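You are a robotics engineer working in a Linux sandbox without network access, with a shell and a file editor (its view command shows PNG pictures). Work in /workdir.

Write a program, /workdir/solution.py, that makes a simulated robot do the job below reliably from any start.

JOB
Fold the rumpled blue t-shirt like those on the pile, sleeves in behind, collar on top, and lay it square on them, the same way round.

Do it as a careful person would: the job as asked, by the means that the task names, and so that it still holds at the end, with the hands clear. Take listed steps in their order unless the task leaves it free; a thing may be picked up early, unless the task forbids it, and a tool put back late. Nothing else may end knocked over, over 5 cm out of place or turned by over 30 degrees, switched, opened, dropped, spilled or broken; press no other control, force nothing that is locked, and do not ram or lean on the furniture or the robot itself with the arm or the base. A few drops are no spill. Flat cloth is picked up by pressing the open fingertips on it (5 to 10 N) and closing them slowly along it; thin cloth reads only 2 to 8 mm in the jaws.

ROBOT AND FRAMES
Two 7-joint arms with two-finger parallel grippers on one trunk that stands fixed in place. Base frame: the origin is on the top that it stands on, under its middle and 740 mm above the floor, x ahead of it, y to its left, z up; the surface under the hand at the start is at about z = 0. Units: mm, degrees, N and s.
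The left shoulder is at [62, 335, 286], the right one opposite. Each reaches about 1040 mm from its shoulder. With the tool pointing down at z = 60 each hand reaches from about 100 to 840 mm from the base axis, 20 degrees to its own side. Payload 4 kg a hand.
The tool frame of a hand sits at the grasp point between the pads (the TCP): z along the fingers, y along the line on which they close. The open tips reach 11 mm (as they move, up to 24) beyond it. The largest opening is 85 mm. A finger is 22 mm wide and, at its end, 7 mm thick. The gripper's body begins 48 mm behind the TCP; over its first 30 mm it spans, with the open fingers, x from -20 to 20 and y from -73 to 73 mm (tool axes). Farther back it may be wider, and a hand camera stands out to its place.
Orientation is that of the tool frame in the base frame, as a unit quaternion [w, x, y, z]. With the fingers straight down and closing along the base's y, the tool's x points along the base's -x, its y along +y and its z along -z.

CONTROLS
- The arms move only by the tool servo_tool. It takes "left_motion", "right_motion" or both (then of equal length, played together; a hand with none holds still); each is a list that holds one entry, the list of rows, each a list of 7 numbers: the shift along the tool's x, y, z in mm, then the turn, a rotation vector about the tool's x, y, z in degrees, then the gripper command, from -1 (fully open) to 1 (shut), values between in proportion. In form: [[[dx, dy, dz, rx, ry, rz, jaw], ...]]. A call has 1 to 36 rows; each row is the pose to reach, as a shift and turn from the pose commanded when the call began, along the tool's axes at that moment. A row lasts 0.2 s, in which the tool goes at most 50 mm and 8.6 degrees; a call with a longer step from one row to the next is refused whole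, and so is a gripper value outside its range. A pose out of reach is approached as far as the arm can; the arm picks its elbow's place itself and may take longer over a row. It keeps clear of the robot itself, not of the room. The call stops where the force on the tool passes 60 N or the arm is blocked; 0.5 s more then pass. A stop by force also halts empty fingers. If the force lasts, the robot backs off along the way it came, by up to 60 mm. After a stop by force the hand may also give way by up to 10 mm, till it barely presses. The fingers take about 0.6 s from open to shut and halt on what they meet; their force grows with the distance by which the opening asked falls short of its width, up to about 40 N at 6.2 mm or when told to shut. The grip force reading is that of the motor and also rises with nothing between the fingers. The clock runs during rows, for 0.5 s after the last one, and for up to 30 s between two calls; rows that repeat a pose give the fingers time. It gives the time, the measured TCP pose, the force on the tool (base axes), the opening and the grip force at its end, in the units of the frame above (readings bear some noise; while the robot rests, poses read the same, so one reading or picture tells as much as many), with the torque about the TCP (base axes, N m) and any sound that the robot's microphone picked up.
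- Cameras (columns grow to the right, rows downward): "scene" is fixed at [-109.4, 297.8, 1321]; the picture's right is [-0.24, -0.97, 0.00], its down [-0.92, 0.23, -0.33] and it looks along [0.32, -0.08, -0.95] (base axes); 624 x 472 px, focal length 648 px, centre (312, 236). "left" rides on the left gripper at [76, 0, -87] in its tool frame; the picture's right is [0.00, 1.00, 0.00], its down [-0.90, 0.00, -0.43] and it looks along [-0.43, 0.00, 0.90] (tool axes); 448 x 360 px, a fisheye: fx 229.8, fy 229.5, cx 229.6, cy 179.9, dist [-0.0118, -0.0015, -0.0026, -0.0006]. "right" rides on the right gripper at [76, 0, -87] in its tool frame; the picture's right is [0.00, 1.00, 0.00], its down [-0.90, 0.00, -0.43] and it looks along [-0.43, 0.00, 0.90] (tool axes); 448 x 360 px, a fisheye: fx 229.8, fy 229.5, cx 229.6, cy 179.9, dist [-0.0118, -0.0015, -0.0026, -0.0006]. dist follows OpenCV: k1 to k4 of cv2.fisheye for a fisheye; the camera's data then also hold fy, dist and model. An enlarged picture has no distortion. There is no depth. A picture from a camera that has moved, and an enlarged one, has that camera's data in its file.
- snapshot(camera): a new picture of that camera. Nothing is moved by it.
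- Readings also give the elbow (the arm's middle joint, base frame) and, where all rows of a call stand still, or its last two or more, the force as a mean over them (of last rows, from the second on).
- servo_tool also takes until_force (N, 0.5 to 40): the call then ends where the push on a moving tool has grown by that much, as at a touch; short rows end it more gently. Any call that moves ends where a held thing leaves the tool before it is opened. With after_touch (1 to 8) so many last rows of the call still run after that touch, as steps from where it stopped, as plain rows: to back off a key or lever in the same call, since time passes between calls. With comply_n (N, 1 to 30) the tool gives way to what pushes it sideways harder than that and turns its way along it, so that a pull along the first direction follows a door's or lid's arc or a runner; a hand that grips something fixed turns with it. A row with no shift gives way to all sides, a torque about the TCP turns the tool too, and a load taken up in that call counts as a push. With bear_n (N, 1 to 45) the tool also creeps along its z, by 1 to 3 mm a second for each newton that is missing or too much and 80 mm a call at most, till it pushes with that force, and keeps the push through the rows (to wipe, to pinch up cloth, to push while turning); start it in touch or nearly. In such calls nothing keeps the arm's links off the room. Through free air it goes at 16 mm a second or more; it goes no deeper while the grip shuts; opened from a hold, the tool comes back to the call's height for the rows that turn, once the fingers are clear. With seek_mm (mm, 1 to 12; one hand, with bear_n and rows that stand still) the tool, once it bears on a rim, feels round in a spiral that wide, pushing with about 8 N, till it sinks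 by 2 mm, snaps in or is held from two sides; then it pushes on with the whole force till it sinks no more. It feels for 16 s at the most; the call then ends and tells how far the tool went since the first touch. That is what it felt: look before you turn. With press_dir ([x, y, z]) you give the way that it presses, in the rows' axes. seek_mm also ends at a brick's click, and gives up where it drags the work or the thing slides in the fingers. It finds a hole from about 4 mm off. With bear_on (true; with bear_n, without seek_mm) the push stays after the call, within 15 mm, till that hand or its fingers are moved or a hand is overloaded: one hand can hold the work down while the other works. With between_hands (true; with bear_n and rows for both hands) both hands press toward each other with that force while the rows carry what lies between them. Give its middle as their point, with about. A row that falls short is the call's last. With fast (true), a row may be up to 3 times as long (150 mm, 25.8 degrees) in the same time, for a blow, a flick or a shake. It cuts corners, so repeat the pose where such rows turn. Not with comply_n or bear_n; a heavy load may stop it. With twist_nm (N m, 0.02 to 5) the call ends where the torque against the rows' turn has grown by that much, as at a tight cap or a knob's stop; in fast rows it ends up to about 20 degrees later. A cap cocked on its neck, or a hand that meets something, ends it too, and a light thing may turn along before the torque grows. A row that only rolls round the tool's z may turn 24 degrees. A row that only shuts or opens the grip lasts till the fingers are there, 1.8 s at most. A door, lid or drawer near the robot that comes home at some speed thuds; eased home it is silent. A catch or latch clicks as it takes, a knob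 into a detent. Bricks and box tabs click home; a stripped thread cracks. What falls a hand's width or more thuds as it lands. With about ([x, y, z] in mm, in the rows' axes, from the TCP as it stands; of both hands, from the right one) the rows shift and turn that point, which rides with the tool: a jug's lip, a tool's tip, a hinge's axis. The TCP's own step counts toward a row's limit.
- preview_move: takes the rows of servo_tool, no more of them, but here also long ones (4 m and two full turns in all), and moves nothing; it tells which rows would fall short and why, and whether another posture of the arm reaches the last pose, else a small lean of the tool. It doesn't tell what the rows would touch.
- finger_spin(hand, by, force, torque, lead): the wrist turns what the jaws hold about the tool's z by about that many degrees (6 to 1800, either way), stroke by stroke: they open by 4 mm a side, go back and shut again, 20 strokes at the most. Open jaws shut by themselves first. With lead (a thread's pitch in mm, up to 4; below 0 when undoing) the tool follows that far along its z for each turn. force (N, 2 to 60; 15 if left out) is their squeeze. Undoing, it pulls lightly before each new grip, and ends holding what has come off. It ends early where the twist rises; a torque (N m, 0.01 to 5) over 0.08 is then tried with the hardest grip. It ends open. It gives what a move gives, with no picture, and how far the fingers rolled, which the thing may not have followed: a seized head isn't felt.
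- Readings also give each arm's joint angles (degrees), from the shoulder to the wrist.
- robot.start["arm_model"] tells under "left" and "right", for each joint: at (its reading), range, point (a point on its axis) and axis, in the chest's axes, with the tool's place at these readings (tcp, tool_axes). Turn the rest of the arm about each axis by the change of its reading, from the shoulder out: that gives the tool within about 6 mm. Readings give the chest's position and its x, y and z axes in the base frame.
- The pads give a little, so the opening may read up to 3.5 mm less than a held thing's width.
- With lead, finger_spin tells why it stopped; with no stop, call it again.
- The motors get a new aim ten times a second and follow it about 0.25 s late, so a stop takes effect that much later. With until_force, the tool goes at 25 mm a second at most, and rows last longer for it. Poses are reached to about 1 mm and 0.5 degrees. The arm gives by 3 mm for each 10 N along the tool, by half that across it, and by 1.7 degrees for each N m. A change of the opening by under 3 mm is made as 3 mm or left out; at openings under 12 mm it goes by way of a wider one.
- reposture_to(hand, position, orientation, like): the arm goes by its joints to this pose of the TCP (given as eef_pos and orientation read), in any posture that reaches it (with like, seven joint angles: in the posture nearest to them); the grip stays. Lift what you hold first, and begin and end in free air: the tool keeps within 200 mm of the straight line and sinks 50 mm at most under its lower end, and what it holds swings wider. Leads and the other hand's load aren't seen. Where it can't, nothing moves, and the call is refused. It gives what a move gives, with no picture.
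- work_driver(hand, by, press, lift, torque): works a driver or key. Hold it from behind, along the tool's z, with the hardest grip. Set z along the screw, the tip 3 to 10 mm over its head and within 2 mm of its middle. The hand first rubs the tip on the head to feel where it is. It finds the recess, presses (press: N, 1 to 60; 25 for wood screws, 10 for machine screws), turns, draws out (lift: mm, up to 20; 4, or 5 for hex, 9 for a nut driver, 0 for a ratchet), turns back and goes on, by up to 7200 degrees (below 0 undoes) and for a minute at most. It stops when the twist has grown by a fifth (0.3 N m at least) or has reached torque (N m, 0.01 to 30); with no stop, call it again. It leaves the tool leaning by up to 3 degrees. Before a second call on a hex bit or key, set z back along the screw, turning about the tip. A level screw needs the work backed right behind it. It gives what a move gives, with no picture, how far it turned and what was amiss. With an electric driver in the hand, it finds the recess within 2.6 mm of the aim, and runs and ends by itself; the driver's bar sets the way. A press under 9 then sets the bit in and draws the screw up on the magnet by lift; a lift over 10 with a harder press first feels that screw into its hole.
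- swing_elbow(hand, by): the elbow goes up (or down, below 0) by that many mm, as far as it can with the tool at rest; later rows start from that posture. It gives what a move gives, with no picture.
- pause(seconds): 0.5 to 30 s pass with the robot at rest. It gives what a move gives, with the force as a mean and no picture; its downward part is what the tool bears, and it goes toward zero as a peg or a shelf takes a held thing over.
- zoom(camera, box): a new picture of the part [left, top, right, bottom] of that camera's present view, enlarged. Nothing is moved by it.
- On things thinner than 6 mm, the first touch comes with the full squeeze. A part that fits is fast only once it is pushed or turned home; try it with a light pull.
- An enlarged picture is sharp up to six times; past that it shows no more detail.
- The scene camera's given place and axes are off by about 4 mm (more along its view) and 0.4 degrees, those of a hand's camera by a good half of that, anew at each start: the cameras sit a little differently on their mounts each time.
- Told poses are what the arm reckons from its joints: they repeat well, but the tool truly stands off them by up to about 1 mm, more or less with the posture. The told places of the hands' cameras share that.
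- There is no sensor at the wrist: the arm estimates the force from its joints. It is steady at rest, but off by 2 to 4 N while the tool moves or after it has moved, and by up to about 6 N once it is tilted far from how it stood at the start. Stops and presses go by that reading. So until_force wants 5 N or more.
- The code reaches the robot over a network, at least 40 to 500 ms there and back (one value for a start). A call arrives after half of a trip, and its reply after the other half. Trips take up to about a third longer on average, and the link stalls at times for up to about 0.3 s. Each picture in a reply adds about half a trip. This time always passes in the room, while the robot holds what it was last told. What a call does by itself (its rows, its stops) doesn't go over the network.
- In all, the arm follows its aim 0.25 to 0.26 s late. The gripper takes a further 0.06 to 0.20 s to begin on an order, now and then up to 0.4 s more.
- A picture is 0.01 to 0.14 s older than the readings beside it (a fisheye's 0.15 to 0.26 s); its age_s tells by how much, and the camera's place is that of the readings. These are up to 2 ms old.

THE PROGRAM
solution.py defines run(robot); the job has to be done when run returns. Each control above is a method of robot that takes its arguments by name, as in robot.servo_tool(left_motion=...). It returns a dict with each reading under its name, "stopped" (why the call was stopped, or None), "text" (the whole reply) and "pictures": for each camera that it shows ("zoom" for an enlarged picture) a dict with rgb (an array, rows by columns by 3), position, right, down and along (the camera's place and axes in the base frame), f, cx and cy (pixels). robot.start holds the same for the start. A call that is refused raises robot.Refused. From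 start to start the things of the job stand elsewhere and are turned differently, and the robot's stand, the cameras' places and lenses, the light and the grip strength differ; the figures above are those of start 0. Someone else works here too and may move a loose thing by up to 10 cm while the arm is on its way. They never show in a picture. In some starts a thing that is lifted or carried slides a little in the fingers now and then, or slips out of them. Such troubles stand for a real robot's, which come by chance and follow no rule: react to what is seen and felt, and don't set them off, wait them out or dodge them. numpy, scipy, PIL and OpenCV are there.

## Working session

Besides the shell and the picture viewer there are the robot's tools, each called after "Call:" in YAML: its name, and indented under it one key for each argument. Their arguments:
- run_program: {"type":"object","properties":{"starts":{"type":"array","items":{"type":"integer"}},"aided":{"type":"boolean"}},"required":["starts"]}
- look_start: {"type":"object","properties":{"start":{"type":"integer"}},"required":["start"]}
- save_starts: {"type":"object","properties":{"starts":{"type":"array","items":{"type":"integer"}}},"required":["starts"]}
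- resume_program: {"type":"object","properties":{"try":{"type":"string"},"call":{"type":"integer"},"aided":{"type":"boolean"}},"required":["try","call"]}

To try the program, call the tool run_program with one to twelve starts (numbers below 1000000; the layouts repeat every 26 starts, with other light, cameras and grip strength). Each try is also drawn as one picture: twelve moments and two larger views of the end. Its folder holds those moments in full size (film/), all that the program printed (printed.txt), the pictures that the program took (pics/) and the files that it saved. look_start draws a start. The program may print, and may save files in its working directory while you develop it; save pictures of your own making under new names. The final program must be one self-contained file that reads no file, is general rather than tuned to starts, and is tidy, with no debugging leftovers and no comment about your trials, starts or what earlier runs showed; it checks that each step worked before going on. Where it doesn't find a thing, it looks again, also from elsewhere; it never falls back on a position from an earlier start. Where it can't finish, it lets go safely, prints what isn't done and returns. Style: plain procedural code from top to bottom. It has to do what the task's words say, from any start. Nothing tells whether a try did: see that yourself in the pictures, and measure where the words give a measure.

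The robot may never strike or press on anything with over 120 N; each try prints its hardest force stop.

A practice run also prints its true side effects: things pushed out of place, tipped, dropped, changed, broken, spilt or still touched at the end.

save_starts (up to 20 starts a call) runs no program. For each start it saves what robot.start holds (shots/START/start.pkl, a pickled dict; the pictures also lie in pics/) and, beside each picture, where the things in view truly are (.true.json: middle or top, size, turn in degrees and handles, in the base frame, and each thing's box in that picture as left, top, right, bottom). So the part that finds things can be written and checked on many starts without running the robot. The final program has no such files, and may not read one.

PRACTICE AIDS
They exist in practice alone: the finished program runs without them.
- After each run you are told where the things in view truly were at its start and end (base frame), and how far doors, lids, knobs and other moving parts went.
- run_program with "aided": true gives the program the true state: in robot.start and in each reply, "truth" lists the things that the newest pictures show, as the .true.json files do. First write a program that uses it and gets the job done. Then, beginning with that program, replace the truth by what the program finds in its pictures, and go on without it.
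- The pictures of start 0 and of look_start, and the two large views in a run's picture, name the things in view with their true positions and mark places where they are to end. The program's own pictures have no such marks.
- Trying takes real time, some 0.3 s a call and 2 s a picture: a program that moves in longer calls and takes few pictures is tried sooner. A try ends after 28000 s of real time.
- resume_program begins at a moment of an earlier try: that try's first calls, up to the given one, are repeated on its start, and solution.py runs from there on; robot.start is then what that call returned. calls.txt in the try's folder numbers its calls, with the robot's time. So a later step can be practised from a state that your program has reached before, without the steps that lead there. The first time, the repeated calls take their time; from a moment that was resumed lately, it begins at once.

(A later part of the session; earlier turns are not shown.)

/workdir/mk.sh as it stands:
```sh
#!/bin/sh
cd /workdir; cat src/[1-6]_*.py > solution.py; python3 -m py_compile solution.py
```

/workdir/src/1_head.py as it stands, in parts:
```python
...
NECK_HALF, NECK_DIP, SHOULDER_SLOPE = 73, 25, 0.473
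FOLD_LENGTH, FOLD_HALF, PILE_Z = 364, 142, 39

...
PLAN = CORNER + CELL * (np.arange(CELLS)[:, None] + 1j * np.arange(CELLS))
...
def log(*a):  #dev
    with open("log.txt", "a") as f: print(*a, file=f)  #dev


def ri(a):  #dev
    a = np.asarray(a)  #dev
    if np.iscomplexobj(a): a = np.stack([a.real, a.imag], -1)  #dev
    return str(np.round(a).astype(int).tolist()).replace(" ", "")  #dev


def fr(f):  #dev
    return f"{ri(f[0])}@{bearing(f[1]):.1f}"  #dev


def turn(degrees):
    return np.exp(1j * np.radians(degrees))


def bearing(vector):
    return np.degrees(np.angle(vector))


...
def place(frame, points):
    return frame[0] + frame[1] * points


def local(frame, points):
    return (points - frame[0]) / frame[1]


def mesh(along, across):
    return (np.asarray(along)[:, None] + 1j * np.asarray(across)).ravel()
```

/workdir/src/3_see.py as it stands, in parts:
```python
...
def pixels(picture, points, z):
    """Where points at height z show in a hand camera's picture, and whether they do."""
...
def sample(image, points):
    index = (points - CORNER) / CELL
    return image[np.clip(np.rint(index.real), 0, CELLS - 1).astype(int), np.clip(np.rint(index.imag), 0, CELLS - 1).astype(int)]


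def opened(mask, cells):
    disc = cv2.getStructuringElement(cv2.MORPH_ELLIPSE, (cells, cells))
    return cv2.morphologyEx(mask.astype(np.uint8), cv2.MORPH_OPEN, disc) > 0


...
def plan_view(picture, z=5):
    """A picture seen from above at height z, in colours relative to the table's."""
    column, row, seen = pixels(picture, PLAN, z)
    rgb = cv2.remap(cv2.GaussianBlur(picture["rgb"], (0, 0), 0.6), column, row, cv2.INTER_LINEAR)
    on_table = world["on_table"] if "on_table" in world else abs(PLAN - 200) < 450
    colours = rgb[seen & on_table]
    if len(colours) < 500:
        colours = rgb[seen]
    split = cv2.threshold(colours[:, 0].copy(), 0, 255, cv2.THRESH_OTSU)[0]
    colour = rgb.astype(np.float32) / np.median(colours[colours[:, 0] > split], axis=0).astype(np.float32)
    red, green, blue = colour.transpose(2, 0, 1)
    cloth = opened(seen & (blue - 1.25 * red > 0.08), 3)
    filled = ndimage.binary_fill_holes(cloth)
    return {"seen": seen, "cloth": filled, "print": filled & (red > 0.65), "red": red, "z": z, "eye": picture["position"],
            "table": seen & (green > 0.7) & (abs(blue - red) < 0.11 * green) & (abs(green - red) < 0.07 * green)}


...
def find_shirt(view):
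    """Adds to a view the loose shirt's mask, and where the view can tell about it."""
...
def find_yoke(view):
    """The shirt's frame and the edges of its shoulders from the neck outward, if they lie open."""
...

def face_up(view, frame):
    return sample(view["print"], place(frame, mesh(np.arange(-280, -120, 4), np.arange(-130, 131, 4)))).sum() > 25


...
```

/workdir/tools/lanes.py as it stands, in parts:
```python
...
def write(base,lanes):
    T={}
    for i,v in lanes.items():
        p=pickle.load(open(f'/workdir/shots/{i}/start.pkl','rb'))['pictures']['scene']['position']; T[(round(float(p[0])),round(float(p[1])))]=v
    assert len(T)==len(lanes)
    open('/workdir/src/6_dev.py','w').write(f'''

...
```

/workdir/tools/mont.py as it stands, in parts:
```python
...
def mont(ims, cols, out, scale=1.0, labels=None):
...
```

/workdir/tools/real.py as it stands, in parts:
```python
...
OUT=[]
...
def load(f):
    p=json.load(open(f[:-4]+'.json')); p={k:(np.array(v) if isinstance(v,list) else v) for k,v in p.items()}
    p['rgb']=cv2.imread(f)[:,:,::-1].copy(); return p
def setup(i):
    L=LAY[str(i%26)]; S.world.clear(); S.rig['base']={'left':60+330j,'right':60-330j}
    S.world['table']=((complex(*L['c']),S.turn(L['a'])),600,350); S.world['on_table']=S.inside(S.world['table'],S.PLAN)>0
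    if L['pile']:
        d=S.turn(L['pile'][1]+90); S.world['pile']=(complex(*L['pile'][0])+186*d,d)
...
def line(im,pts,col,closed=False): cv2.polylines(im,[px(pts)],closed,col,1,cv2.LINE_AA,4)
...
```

View /workdir/view/a.png

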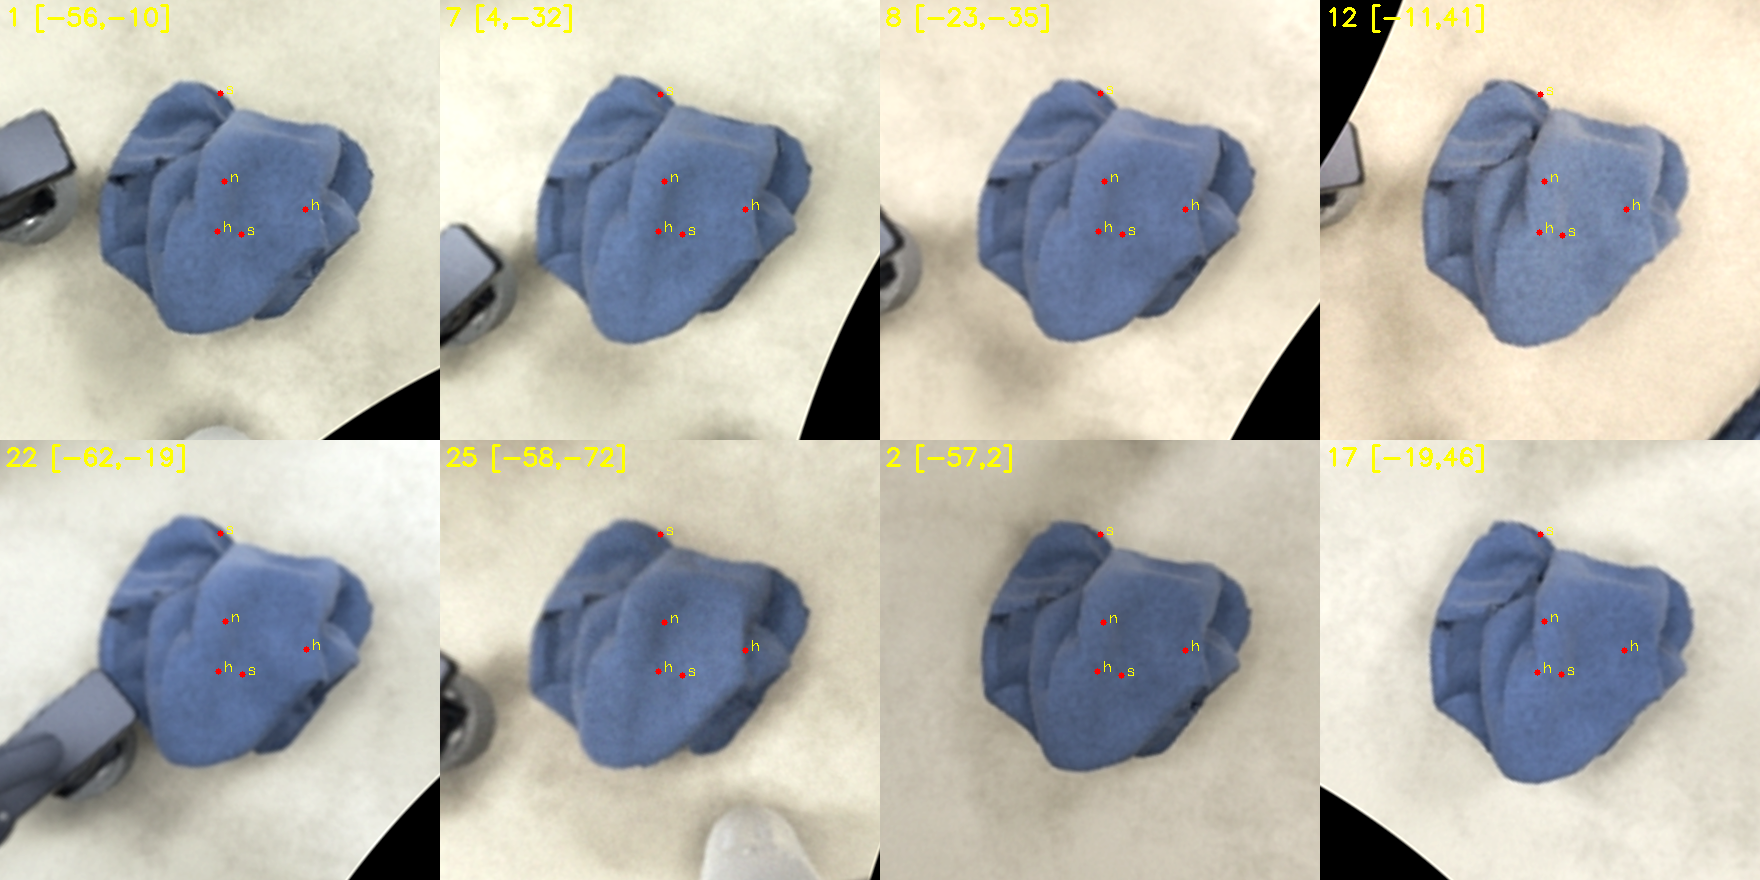

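```bash
cd /workdir; python3 - <<'E'
import sys; sys.path[:0]=['/workdir/tools']
from looks import *
ims=[];lab=[]
for k,cam,way in((0,'left',-90),(1,'right',105)):
  for i in (2,28,30,36,4,43,54,69,17,56):
    d=f'runs/007_start{i}'; L=open(d+'/log.txt').read(); t=re.findall(r'tail \[(-?\d+), (-?\d+)\]',L)[k]; f=sorted(glob.glob(d+f'/pics/*_{cam}.png'))[1+k]
    F=(complex(int(t[0]),int(t[1])),S.turn(way)); g=np.arange(330,-60,-1.5)[:,None]+1j*np.arange(135,-135,-1.5); p=load(f)
    c,r,seen=S.pixels(p,S.place(F,g),5); im=cv2.remap(p['rgb'],c,r,cv2.INTER_CUBIC)[:,:,::-1].copy(); cv2.circle(im,(90,220),3,(0,0,255),-1)
    ims.append(im); lab.append(f'{i}.{k}')
for i in (2,28,30,36,4,43,54,69,17,56):
    f=sorted(glob.glob(f'runs/007_start{i}/pics/*_right.png'))[1]; ims.append(cv2.resize(cv2.imread(f)[:,100:350],(180,260))); lab.append(i)
mont(ims,10,'view/a.png',1,lab)
E
grep -h 'grab' runs/007_start*/log.txt | sed 's/.*r\[/r[/' | cut -c1-50; for i in 1 7 8 11 12 13 22 25 2 4 10 17; do grep -A1 '^heap' runs/008_start$i/log.txt | tail -1 | sed 's/.* r\[/r[/'; done
```

```text
r[348, -368, 112] f[-1, -1, 0] o6.8 J[-17, 18, -11
r[392, -363, 101] f[-1, 0, 2] o7.6 J[-6, 23, 0, 12
r[332, -387, 100] f[0, -1, 1] o8.3 J[-19, 18, -9, 
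r[332, -387, 100] f[-1, -1, 1] o8.5 J[-7, 18, 6, 1
r[402, -306, 86] f[1, -1, 1] o11.2 J[3, 26, 0, 124
r[349, -368, 112] f[0, 0, 2] o8.8 J[-22, 18, -18, 
r[402, -306, 86] f[0, 2, 2] o9.2 J[5, 26, 1, 124, 
r[392, -363, 100] f[-1, -1, 1] o7.3 J[-7, 23, -2, 
r[332, -387, 100] f[0, 1, 2] o7.3 J[-11, 18, 1, 13
r[402, -306, 86] f[2, 1, 0] o10.8 J[3, 26, -1, 124
r[349, -368, 112] f[1, 0, 2] o7.3 J[-22, 18, -18, 
r[392, -363, 100] f[1, -1, 2] o7.6 J[-5, 23, 1, 12
r[171,-103,96] f[-3,-2,1] o8.3 J[36,20,-34,137,24,28,-26]
r[202,-75,96] f[2,1,2] o7.6 J[39,23,-27,131,20,30,-21]
r[222,-97,96] f[2,-2,2] o6.8 J[31,22,-30,132,22,30,-24]
r[151,-100,96] f[-1,2,0] o7.5 J[42,19,-32,138,22,27,-24]
r[212,-72,97] f[-1,0,0] o8.8 J[36,24,-29,130,21,32,-22]
r[150,-103,96] f[1,1,2] o7.6 J[38,20,-36,138,25,28,-27]
r[170,-17,94] f[0,1,0] o7.6 J[49,27,-29,124,23,34,-24]
r[179,-146,96] f[0,1,2] o7.6 J[28,20,-35,139,21,31,-24]
r[326,-382,97] f[-1,0,0] o8.6 J[-17,18,-7,135,5,27,-5]
r[395,-298,96] f[0,0,4] o7.1 J[-5,25,-14,124,11,33,-11]
r[342,-358,96] f[-1,-1,0] o6.8 J[-10,19,-5,133,5,28,-5]
r[383,-362,96] f[1,1,1] o8.1 J[-7,23,-2,126,2,31,-1]
```

View /workdir/view/a.png

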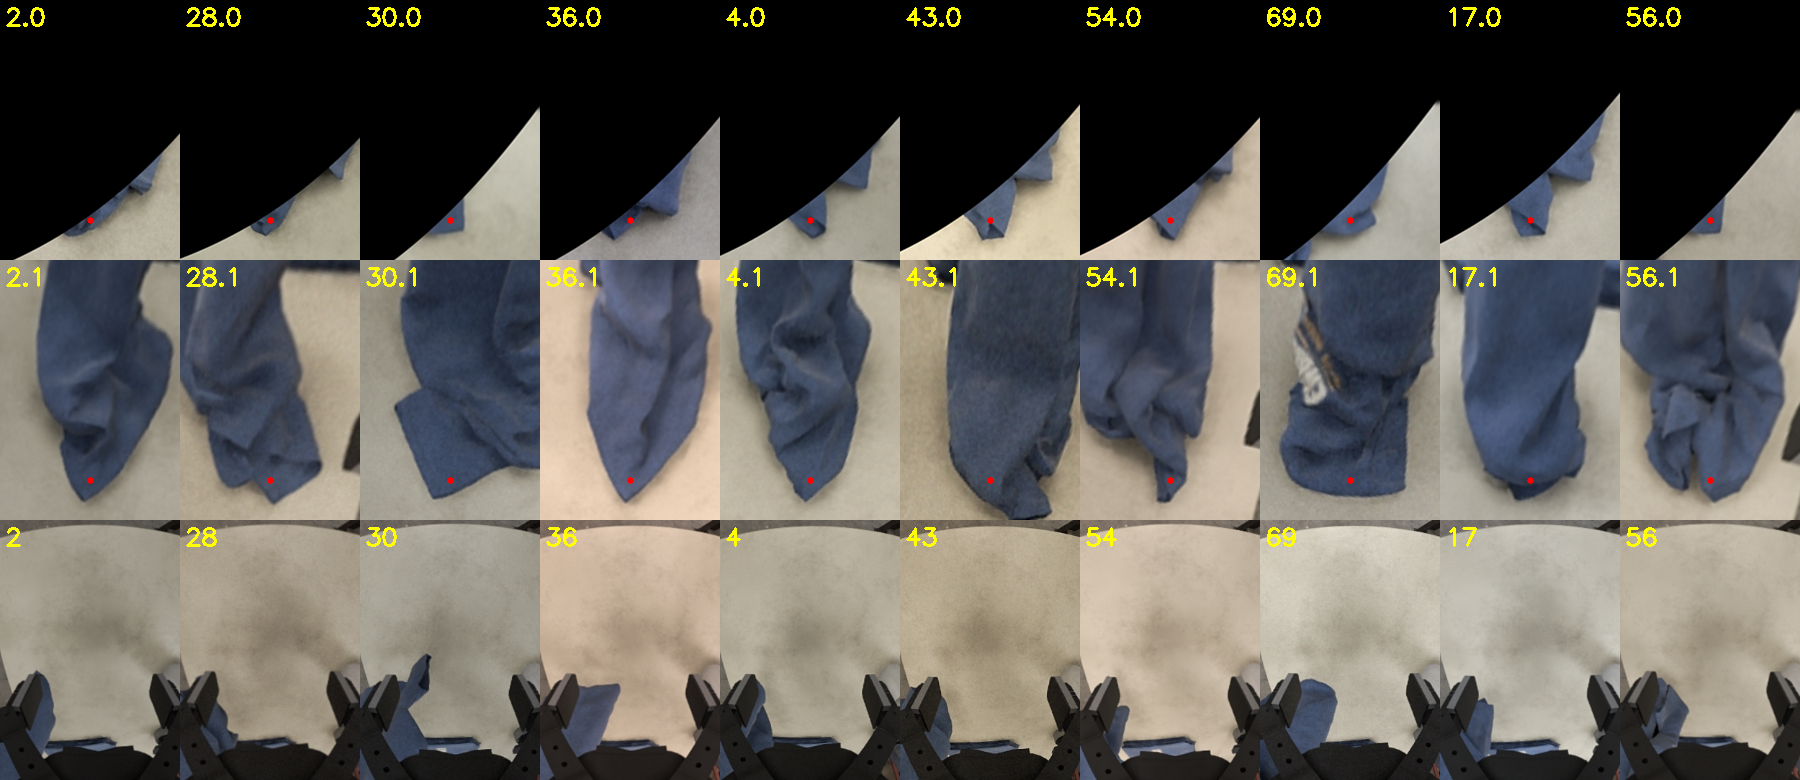

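```bash
cd /workdir
python3 - <<'E'
s=open('/workdir/src/3_see.py').read()
a=s.index('def face_up')
s=s[:a]+'''def find_print(view):
    """The shirt's frame if the whole print on its chest lies flat in view, else None."""
    white = view["print"] & view["shirt"] & (view["blue"] > 0.82) & (view["red"] > 0.75)
    labels, count = ndimage.label(ndimage.binary_dilation(opened(white, 2), iterations=5))
    points = PLAN[white & (labels == 1 + np.argmax(np.bincount(labels[white], minlength=2)[1:]))]
    if len(points) < 300:
        return None
    frame = points.mean(), 1j * np.sqrt(((points - points.mean()) ** 2).sum() / (abs(points - points.mean()) ** 2).sum())
    frame = frame[0], frame[1] / abs(frame[1])
    band = mesh(np.arange(-55, -25, 3), np.arange(-85, 86, 5))
    way_round = (sample(view["red"], place(frame, band)) - sample(view["red"], place(frame, -band))).mean()
    frame = frame[0], frame[1] * np.sign(way_round)
    along, across = np.percentile(local(frame, points).real, [3, 97]), np.percentile(local(frame, points).imag, [1, 99])
    log("print", fr(frame), len(points), ri(along), ri(across), "%.2f" % way_round)  #dev
    if abs(np.ptp(across) - PRINT_WIDTH) > 16 or abs(np.ptp(along) - PRINT_HEIGHT) > 9 or abs(way_round) < 0.03:
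        return None
    return place(frame, PRINT_DOWN + 1j * across.mean()), frame[1]


'''+s[a:]
s=s.replace('"red": red, "z": z','"red": red, "blue": blue, "z": z')
open('/workdir/src/3_see.py','w').write(s)
s=open('/workdir/src/1_head.py').read()
s=s.replace("FOLD_LENGTH, FOLD_HALF","PRINT_DOWN, PRINT_WIDTH, PRINT_HEIGHT = 170, 200, 36\nFOLD_LENGTH, FOLD_HALF")
open('/workdir/src/1_head.py','w').write(s)
E
./mk.sh; cat > /tmp/t.py <<'E'
import sys; sys.path[:0]=['/workdir/tools']
from looks import *
fs=[(i,sorted(glob.glob(f'runs/007_start{i}/pics/*_right.png'))[-1]) for i in (2,28,30,36,4,43,54,69,17)]+[(17,'runs/008_start17/pics/043_right.png'),(17,'runs/008_start17/pics/052_left.png')]
ims=[]
for i,f in fs:
    setup(i); p=load(f); v=S.find_shirt(S.plan_view(p)); OUT.clear(); F=S.find_print(v); Y=S.find_yoke(v)[0]
    print(i,OUT[0],F and Y and (S.ri(S.local(Y,F[0])),round(float(S.bearing(F[1]/Y[1])),1)))
    if F:
        g=np.arange(30,-300,-1.)[:,None]+1j*np.arange(160,-160,-1.); c,r,_=S.pixels(p,S.place(F,g),5); im=cv2.remap(p['rgb'],c,r,cv2.INTER_CUBIC)[:,:,::-1].copy()
        cv2.line(im,(0,30),(320,30),(0,0,255)); cv2.line(im,(160,0),(160,330),(0,0,255)); ims.append(im)
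mont(ims,5,'view/a.png')
E
python3 /tmp/t.py
```

```text
2 print [454,-264]@142.5 1183 [-19,19] [-100,93] 0.25 ('[4,6]', 1.8)
28 print [416,-262]@143.3 1102 [-18,18] [-104,93] 0.16 ('[4,5]', 2.8)
30 print [467,-501]@42.5 1011 [-17,17] [-90,105] 0.00 None
36 print [435,-274]@140.6 1110 [-19,19] [-96,89] 0.21 ('[0,3]', 4.3)
4 print [434,-287]@142.7 1101 [-18,18] [-100,94] 0.15 ('[14,24]', 5.3)
43 print [423,-324]@138.4 1359 [-42,23] [-100,93] 0.23 None
54 print [429,-292]@141.0 1292 [-27,21] [-99,94] 0.23 None
69 print [488,-531]@39.3 669 [-13,14] [-80,114] 0.00 None
17 print [535,-419]@-3.5 405 [-11,10] [-70,128] -0.06 None
17 print [517,-164]@122.1 971 [-15,15] [-110,96] 0.05 ('[13,11]', 3.1)
17 print [363,-164]@118.2 1198 [-20,19] [-98,97] 0.26 None
```

View /workdir/view/a.png

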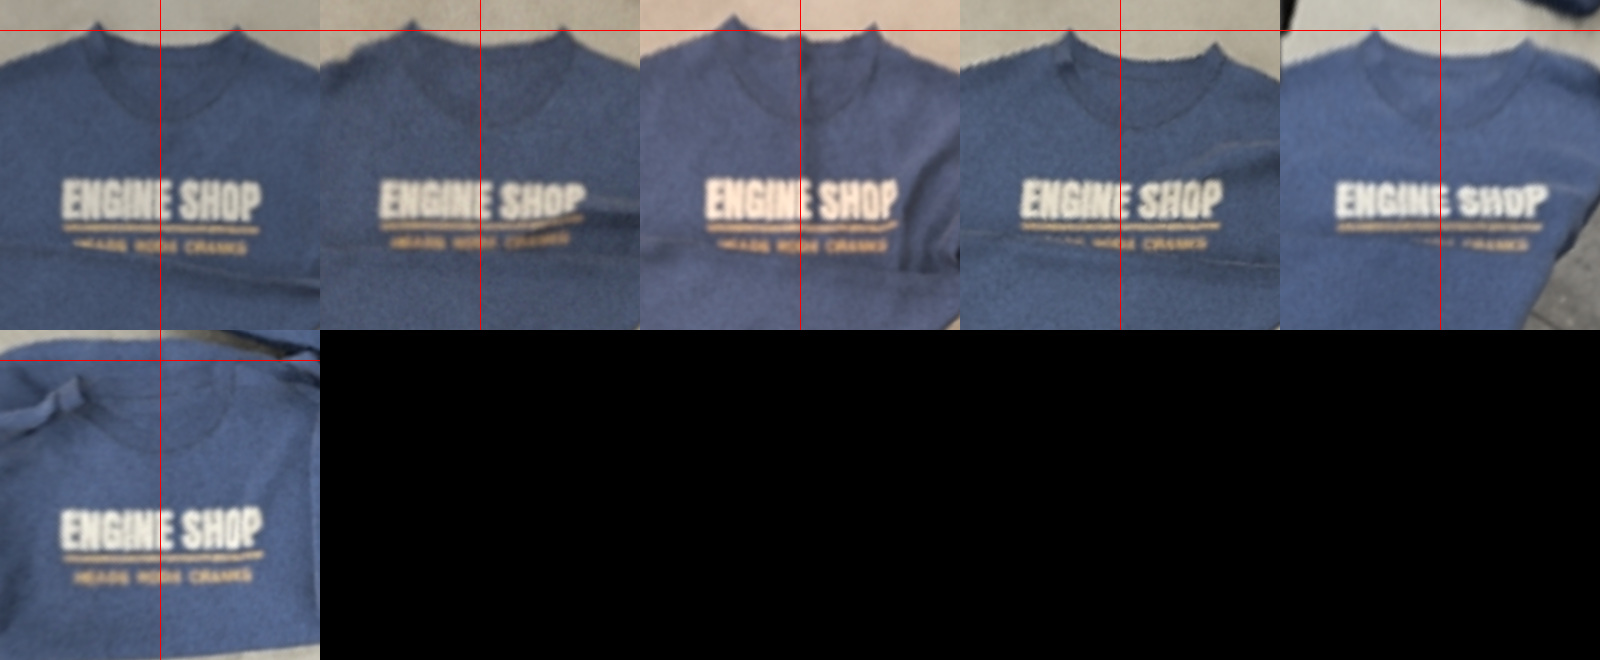

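```bash
cd /workdir; ls; wc -l src/*; cat src/1_head.py src/2_move.py
```

```text
__pycache__
exp
mk.sh
pics
runs
shots
solution.py
src
start0
tools
view
   86 src/1_head.py
  208 src/2_move.py
  201 src/3_see.py
   90 src/4_plan.py
  352 src/5_job.py
    6 src/6_dev.py
  943 total
"""Fold a rumpled t-shirt like those on the pile and lay it square on them.

The shirt is shaken out by taking its lowest point from hand to hand, and laid
down so that its shoulders show. Hung from the shoulders, it is laid down
doubled to the length of the pile. Hung from one side fold, it is laid on the
pile so that both sides and sleeves end behind. A look after each step decides
the next one.

Places on the table are complex numbers x + iy, in mm. A frame is a pair
(origin, unit direction). A shirt's frame has its origin between the two neck
points, and its direction points out of the collar.
"""
import cv2
import numpy as np
from scipy import ndimage
from scipy.spatial.transform import Rotation
import time, traceback  #dev

HANDS = ("left", "right")
OTHER = {"left": "right", "right": "left"}
OUTWARD = {"left": 1, "right": -1}

# Robot: links, fingertips past the TCP, the camera post between the arms.
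SHOULDER_Z, UPPER_ARM, FOREARM, HAND, TIPS = 286, 421, 314, 334, 24
POST = -25 + 0j
LOOK_Z = 400
OPEN, NARROW, SHUT = 85, 50, 0

# Garment: its pattern, and its size when folded.
SHIRT_LENGTH, SHIRT_HALF, SLEEVE_HALF = 660, 245, 349
NECK_HALF, NECK_DIP, SHOULDER_SLOPE = 73, 25, 0.473
PRINT_DOWN, PRINT_WIDTH, PRINT_HEIGHT = 170, 200, 36
FOLD_LENGTH, FOLD_HALF, PILE_Z = 364, 142, 39

# The plan view into which pictures are drawn.
CELL, CORNER, CELLS = 2.5, -650 - 950j, 640
PLAN = CORNER + CELL * (np.arange(CELLS)[:, None] + 1j * np.arange(CELLS))

rig = {}
world = {}
V = {}  #dev


def log(*a):  #dev
    with open("log.txt", "a") as f: print(*a, file=f)  #dev


def ri(a):  #dev
    a = np.asarray(a)  #dev
    if np.iscomplexobj(a): a = np.stack([a.real, a.imag], -1)  #dev
    return str(np.round(a).astype(int).tolist()).replace(" ", "")  #dev


def fr(f):  #dev
    return f"{ri(f[0])}@{bearing(f[1]):.1f}"  #dev


def turn(degrees):
    return np.exp(1j * np.radians(degrees))


def bearing(vector):
    return np.degrees(np.angle(vector))


def near(angle, middle, period=360):
    """The equivalent of an angle that lies nearest to middle."""
    return middle + (angle - middle + period / 2) % period - period / 2


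def over(value, limit=0):
    return np.maximum(value - limit, 0)


def place(frame, points):
    return frame[0] + frame[1] * points


def local(frame, points):
    return (points - frame[0]) / frame[1]


def mesh(along, across):
    return (np.asarray(along)[:, None] + 1j * np.asarray(across)).ravel()


# ------------------------------------------------------------------ moving
# A hand's state is [x, y, z of the shut fingertips, yaw, gap, lean x, lean y].

def aim(point=None, z=np.nan, yaw=np.nan, gap=np.nan, lean=None):
    """A goal for a hand; what is left out stays as it is."""
    point, lean = (complex(np.nan, np.nan) if v is None else v for v in (point, lean))
    return np.array([point.real, point.imag, z, yaw, gap, lean.real, lean.imag])


def leg(goals, step=45, rows=1, paired=False):
    """One stretch of a move: mm a row, least rows, and whether cloth joins the hands."""
    return goals, step, rows, paired


def both(**goal):
    return {hand: aim(**goal) for hand in HANDS}


def spot(hand):
    return complex(*rig["state"][hand][:2])


def heading(hand, point):
    """Bearing from the arm's base, with the seam of the angle toward the post."""
    return near(bearing(point - rig["base"][hand]), 80 * OUTWARD[hand])


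def least_tilt(radius, z):
    """The smallest outward tilt of the tool with which the arm gets there in comfort."""
    tilt = np.radians(np.arange(-35, 95, 0.5))
    out = radius[:, None] - HAND * np.sin(tilt)
    up = z[:, None] + HAND * np.cos(tilt) - SHOULDER_Z
    span = np.hypot(out, up)
    elbow = np.arccos(np.clip((span ** 2 - UPPER_ARM ** 2 - FOREARM ** 2) / (2 * UPPER_ARM * FOREARM), -1, 1))
    shoulder = np.arctan2(out, up) - np.arctan2(FOREARM * np.sin(elbow), UPPER_ARM + FOREARM * np.cos(elbow))
    wrist = np.degrees(np.pi - tilt - shoulder - elbow)
    cost = over(span, 715) + over(270, span) + 5 * over(wrist, 104) + 1e-3 * abs(tilt)
    return np.degrees(tilt[np.argmin(cost, axis=1)])


def poses(hand, states):
    """TCP positions and orientations for rows of states."""
    out = states[:, 0] + 1j * states[:, 1] - rig["base"][hand]
    lean = least_tilt(abs(out), states[:, 2]) * out / abs(out) + states[:, 5] + 1j * states[:, 6]
    level = np.zeros(len(states))
    rotation = (Rotation.from_rotvec(np.c_[lean.imag, -lean.real, level], degrees=True)
                * Rotation.from_rotvec(np.c_[level, level, states[:, 3]], degrees=True)
                * Rotation.from_rotvec([np.pi, 0, 0]))
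    return states[:, :3] - rotation.apply([0, 0, TIPS]), rotation


def measured(hand):
    w, x, y, z = rig["reading"][hand + "_orientation"]
    return np.array(rig["reading"][hand + "_eef_pos"], float), Rotation.from_quat([x, y, z, w])


def resync(hand):
    """Take the hand's state from its reading."""
    position, rotation = rig["sent"][hand] = measured(hand)
    state = rig["state"][hand]
    state[:3] = position + rotation.apply([0, 0, TIPS])
    x, y, z = rotation.apply([0, 0, 1])
    lean = np.degrees(np.arccos(np.clip(-z, -1, 1))) * turn(bearing(complex(x, y)))
    upright = Rotation.from_rotvec([-lean.imag, lean.real, 0], degrees=True) * rotation
    state[3] = near(bearing(complex(*upright.apply([1, 0, 0])[:2])), state[3])
    out = spot(hand) - rig["base"][hand]
    lean -= least_tilt(np.array([abs(out)]), state[2:3])[0] * out / abs(out)
    state[5:] = lean.real, lean.imag


def keep(reply):
    rig["reading"] = {**rig["reading"], **reply}
    r = rig["reading"]; rig["n"] = rig.get("n", 0) + 1  #dev
    log(" ", rig["n"], "t", r["t"], "real %.0f" % (time.time() - rig["t0"]), r.get("stopped") or "", *[f"{h[0]}{ri(r[h + '_eef_pos'])} f{ri(r[h + '_contact_force'])} o{r[h + '_opening']} J{ri(r[h + '_joint angles'])}" for h in HANDS])  #dev
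    return reply


def between(start, end, shares, paired):
    """States on the way: round each arm's base, or round the middle of a pair."""
    states = {hand: start[hand] + shares[:, None] * (end[hand] - start[hand]) for hand in start}
    for hand in start:
        a, b = complex(*start[hand][:2]), complex(*end[hand][:2])
        if paired:
            centre_a, centre_b = (complex(*(s["left"] + s["right"])[:2]) / 2 for s in (start, end))
            middle = bearing(OUTWARD[hand] * 1j)
        else:
            centre_a = centre_b = rig["base"][hand]
            middle = 80 * OUTWARD[hand]
        a, b = a - centre_a, b - centre_b
        swing = near(bearing(b), middle) - near(bearing(a), middle)
        point = centre_a + shares * (centre_b - centre_a) + a * (1 + shares * (abs(b / a) - 1)) * turn(shares * swing)
        states[hand][:, 0], states[hand][:, 1] = point.real, point.imag
    return states


def send(paths, options):
    """Play up to 36 states a hand. Tells why the call stopped, if it did."""
    motions, ends = {}, {}
    for hand, states in paths.items():
        positions, rotations = poses(hand, states)
        position, rotation = rig["sent"][hand]
        rows = np.c_[rotation.inv().apply(positions - position),
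                     (rotation.inv() * rotations).as_rotvec(degrees=True),
                     np.clip(1 - 2 * states[:, 4] / OPEN, -1, 1)]
        motions[hand + "_motion"] = [rows.tolist()]
        ends[hand] = positions[-1], rotations[-1]
    try:
        stopped = keep(rig["robot"].servo_tool(**motions, **options))["stopped"]
    except rig["robot"].Refused as refusal:
        log("REFUSED", refusal)  #dev
        keep(rig["robot"].pause(seconds=0.5))
        stopped = str(refusal)
    for hand, (position, rotation) in ends.items():
        rig["state"][hand], rig["sent"][hand] = paths[hand][-1].copy(), (position, rotation)
        true_position, true_rotation = measured(hand)
        miss = np.linalg.norm(true_position - position)
        if stopped or "bear_n" in options or miss > 4 or (true_rotation.inv() * rotation).magnitude() > 0.025:
            if "bear_n" not in options: log("   OFF", hand, ri(true_position - position), round(np.degrees((true_rotation.inv() * rotation).magnitude()), 1), [l[:200] for l in rig["reading"]["text"].split("\n") if "row" in l])  #dev
            resync(hand)
        if miss > 60 and not stopped and "bear_n" not in options:
            stopped = "the %s arm fell short" % hand
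    return stopped


def move(*legs, **options):
    """Play legs one after another. A stop raises RuntimeError, unless a touch was asked for."""
    now = {hand: rig["state"][hand] for hand in HANDS if any(hand in one[0] for one in legs)}
    fast = max(one[1] for one in legs) > 48
    paths = {hand: [] for hand in now}
    shares = np.linspace(0, 1, 61)
    for goals, step, rows, paired in legs:
        end = {hand: np.where(np.isnan(goals.get(hand, aim())), now[hand], goals.get(hand, aim())) for hand in now}
        need = np.full(60, (rows - 1e-6) / 60)
        for hand, states in between(now, end, shares, paired).items():
            positions, rotations = poses(hand, states)
            shift = np.maximum(np.linalg.norm(np.diff(states[:, :3], axis=0), axis=1) / step,
                               np.linalg.norm(np.diff(positions, axis=0), axis=1) / (130 if fast else 47))
            twist = np.degrees((rotations[:-1].inv() * rotations[1:]).magnitude()) / (14 if fast else 7)
            need = np.maximum(need, np.maximum(shift, twist))
        total = np.r_[0, np.cumsum(need)]
        count = int(np.ceil(total[-1]))
        at_rows = np.interp(np.arange(1, count + 1) / count * total[-1], total, shares)
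        for hand, states in between(now, end, at_rows, paired).items():
            paths[hand].extend(states)
        now = end
    if fast:
        options["fast"] = True
    for first in range(0, max(map(len, paths.values())), 36):
        stopped = send({hand: np.array(path[first:first + 36]) for hand, path in paths.items()}, options)
        if stopped and "until_force" in options:
            return
        if stopped:
            raise RuntimeError(stopped)


def rest(hand):
    """The goal at which an empty hand is out of the way."""
    out = near(30 * OUTWARD[hand], 0)
    return aim(rig["base"][hand] + 340 * turn(out), LOOK_Z, out, OPEN, 0j)


def straighten(hand):
    """Bring the arm by its joints to rest, in a posture that leaves the wrist room to turn."""
    state = rest(hand)
    positions, rotations = poses(hand, state[None])
    x, y, z, w = rotations[0].as_quat().tolist()
    keep(rig["robot"].reposture_to(hand=hand, position=positions[0].tolist(), orientation=[w, x, y, z],
                                   like=[-OUTWARD[hand] * float(state[3]), 5, 0, 85, 0, 90, 0]))
    rig["state"][hand] = state
    resync(hand)


def holds(hand):
    return rig["state"][hand][4] == SHUT and rig["reading"][hand + "_opening"] > 0.5


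def check_hold(*hands):
    for hand in hands:
        if not holds(hand):
            raise RuntimeError("the %s hand has lost the shirt" % hand)


def pinch(points, closing, floor=0, spin=0, gap=NARROW, shifts=None):
    """Press open fingertips on the cloth at points, and shut them along closing.

    spin is the turn relative to its arm that each hand has ahead of it.
    """
    above = {}
    for hand, point in points.items():
        ahead = spin[hand] if isinstance(spin, dict) else spin
        above[hand] = aim(point, 240, near(bearing(closing) + 90, heading(hand, point) - ahead / 2, 180), gap, 0j)
    move(leg(above, 100), leg({hand: aim(z=floor + 55) for hand in points}, 70),
         leg({hand: aim(z=floor + 16) for hand in points}, 30), leg({hand: aim(z=floor + 3) for hand in points}, 10))
    shifts = shifts or {}
    try:
        move(leg({hand: aim() for hand in points}, rows=2),
             leg({hand: aim(spot(hand) + 0.6 * shifts.get(hand, 0), gap=20) for hand in points}, rows=3),
             leg({hand: aim(spot(hand) + shifts.get(hand, 0), gap=SHUT) for hand in points}), bear_n=7)
    except RuntimeError:
        move(leg({hand: aim(gap=SHUT) for hand in points}))
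    check_hold(*points)


def letting_go(hands, gap=40):
    """Legs that open the hands and lift them off the cloth."""
    return leg({hand: aim(gap=gap) for hand in hands}, rows=2), leg({hand: aim(z=190) for hand in hands}, 45)
```

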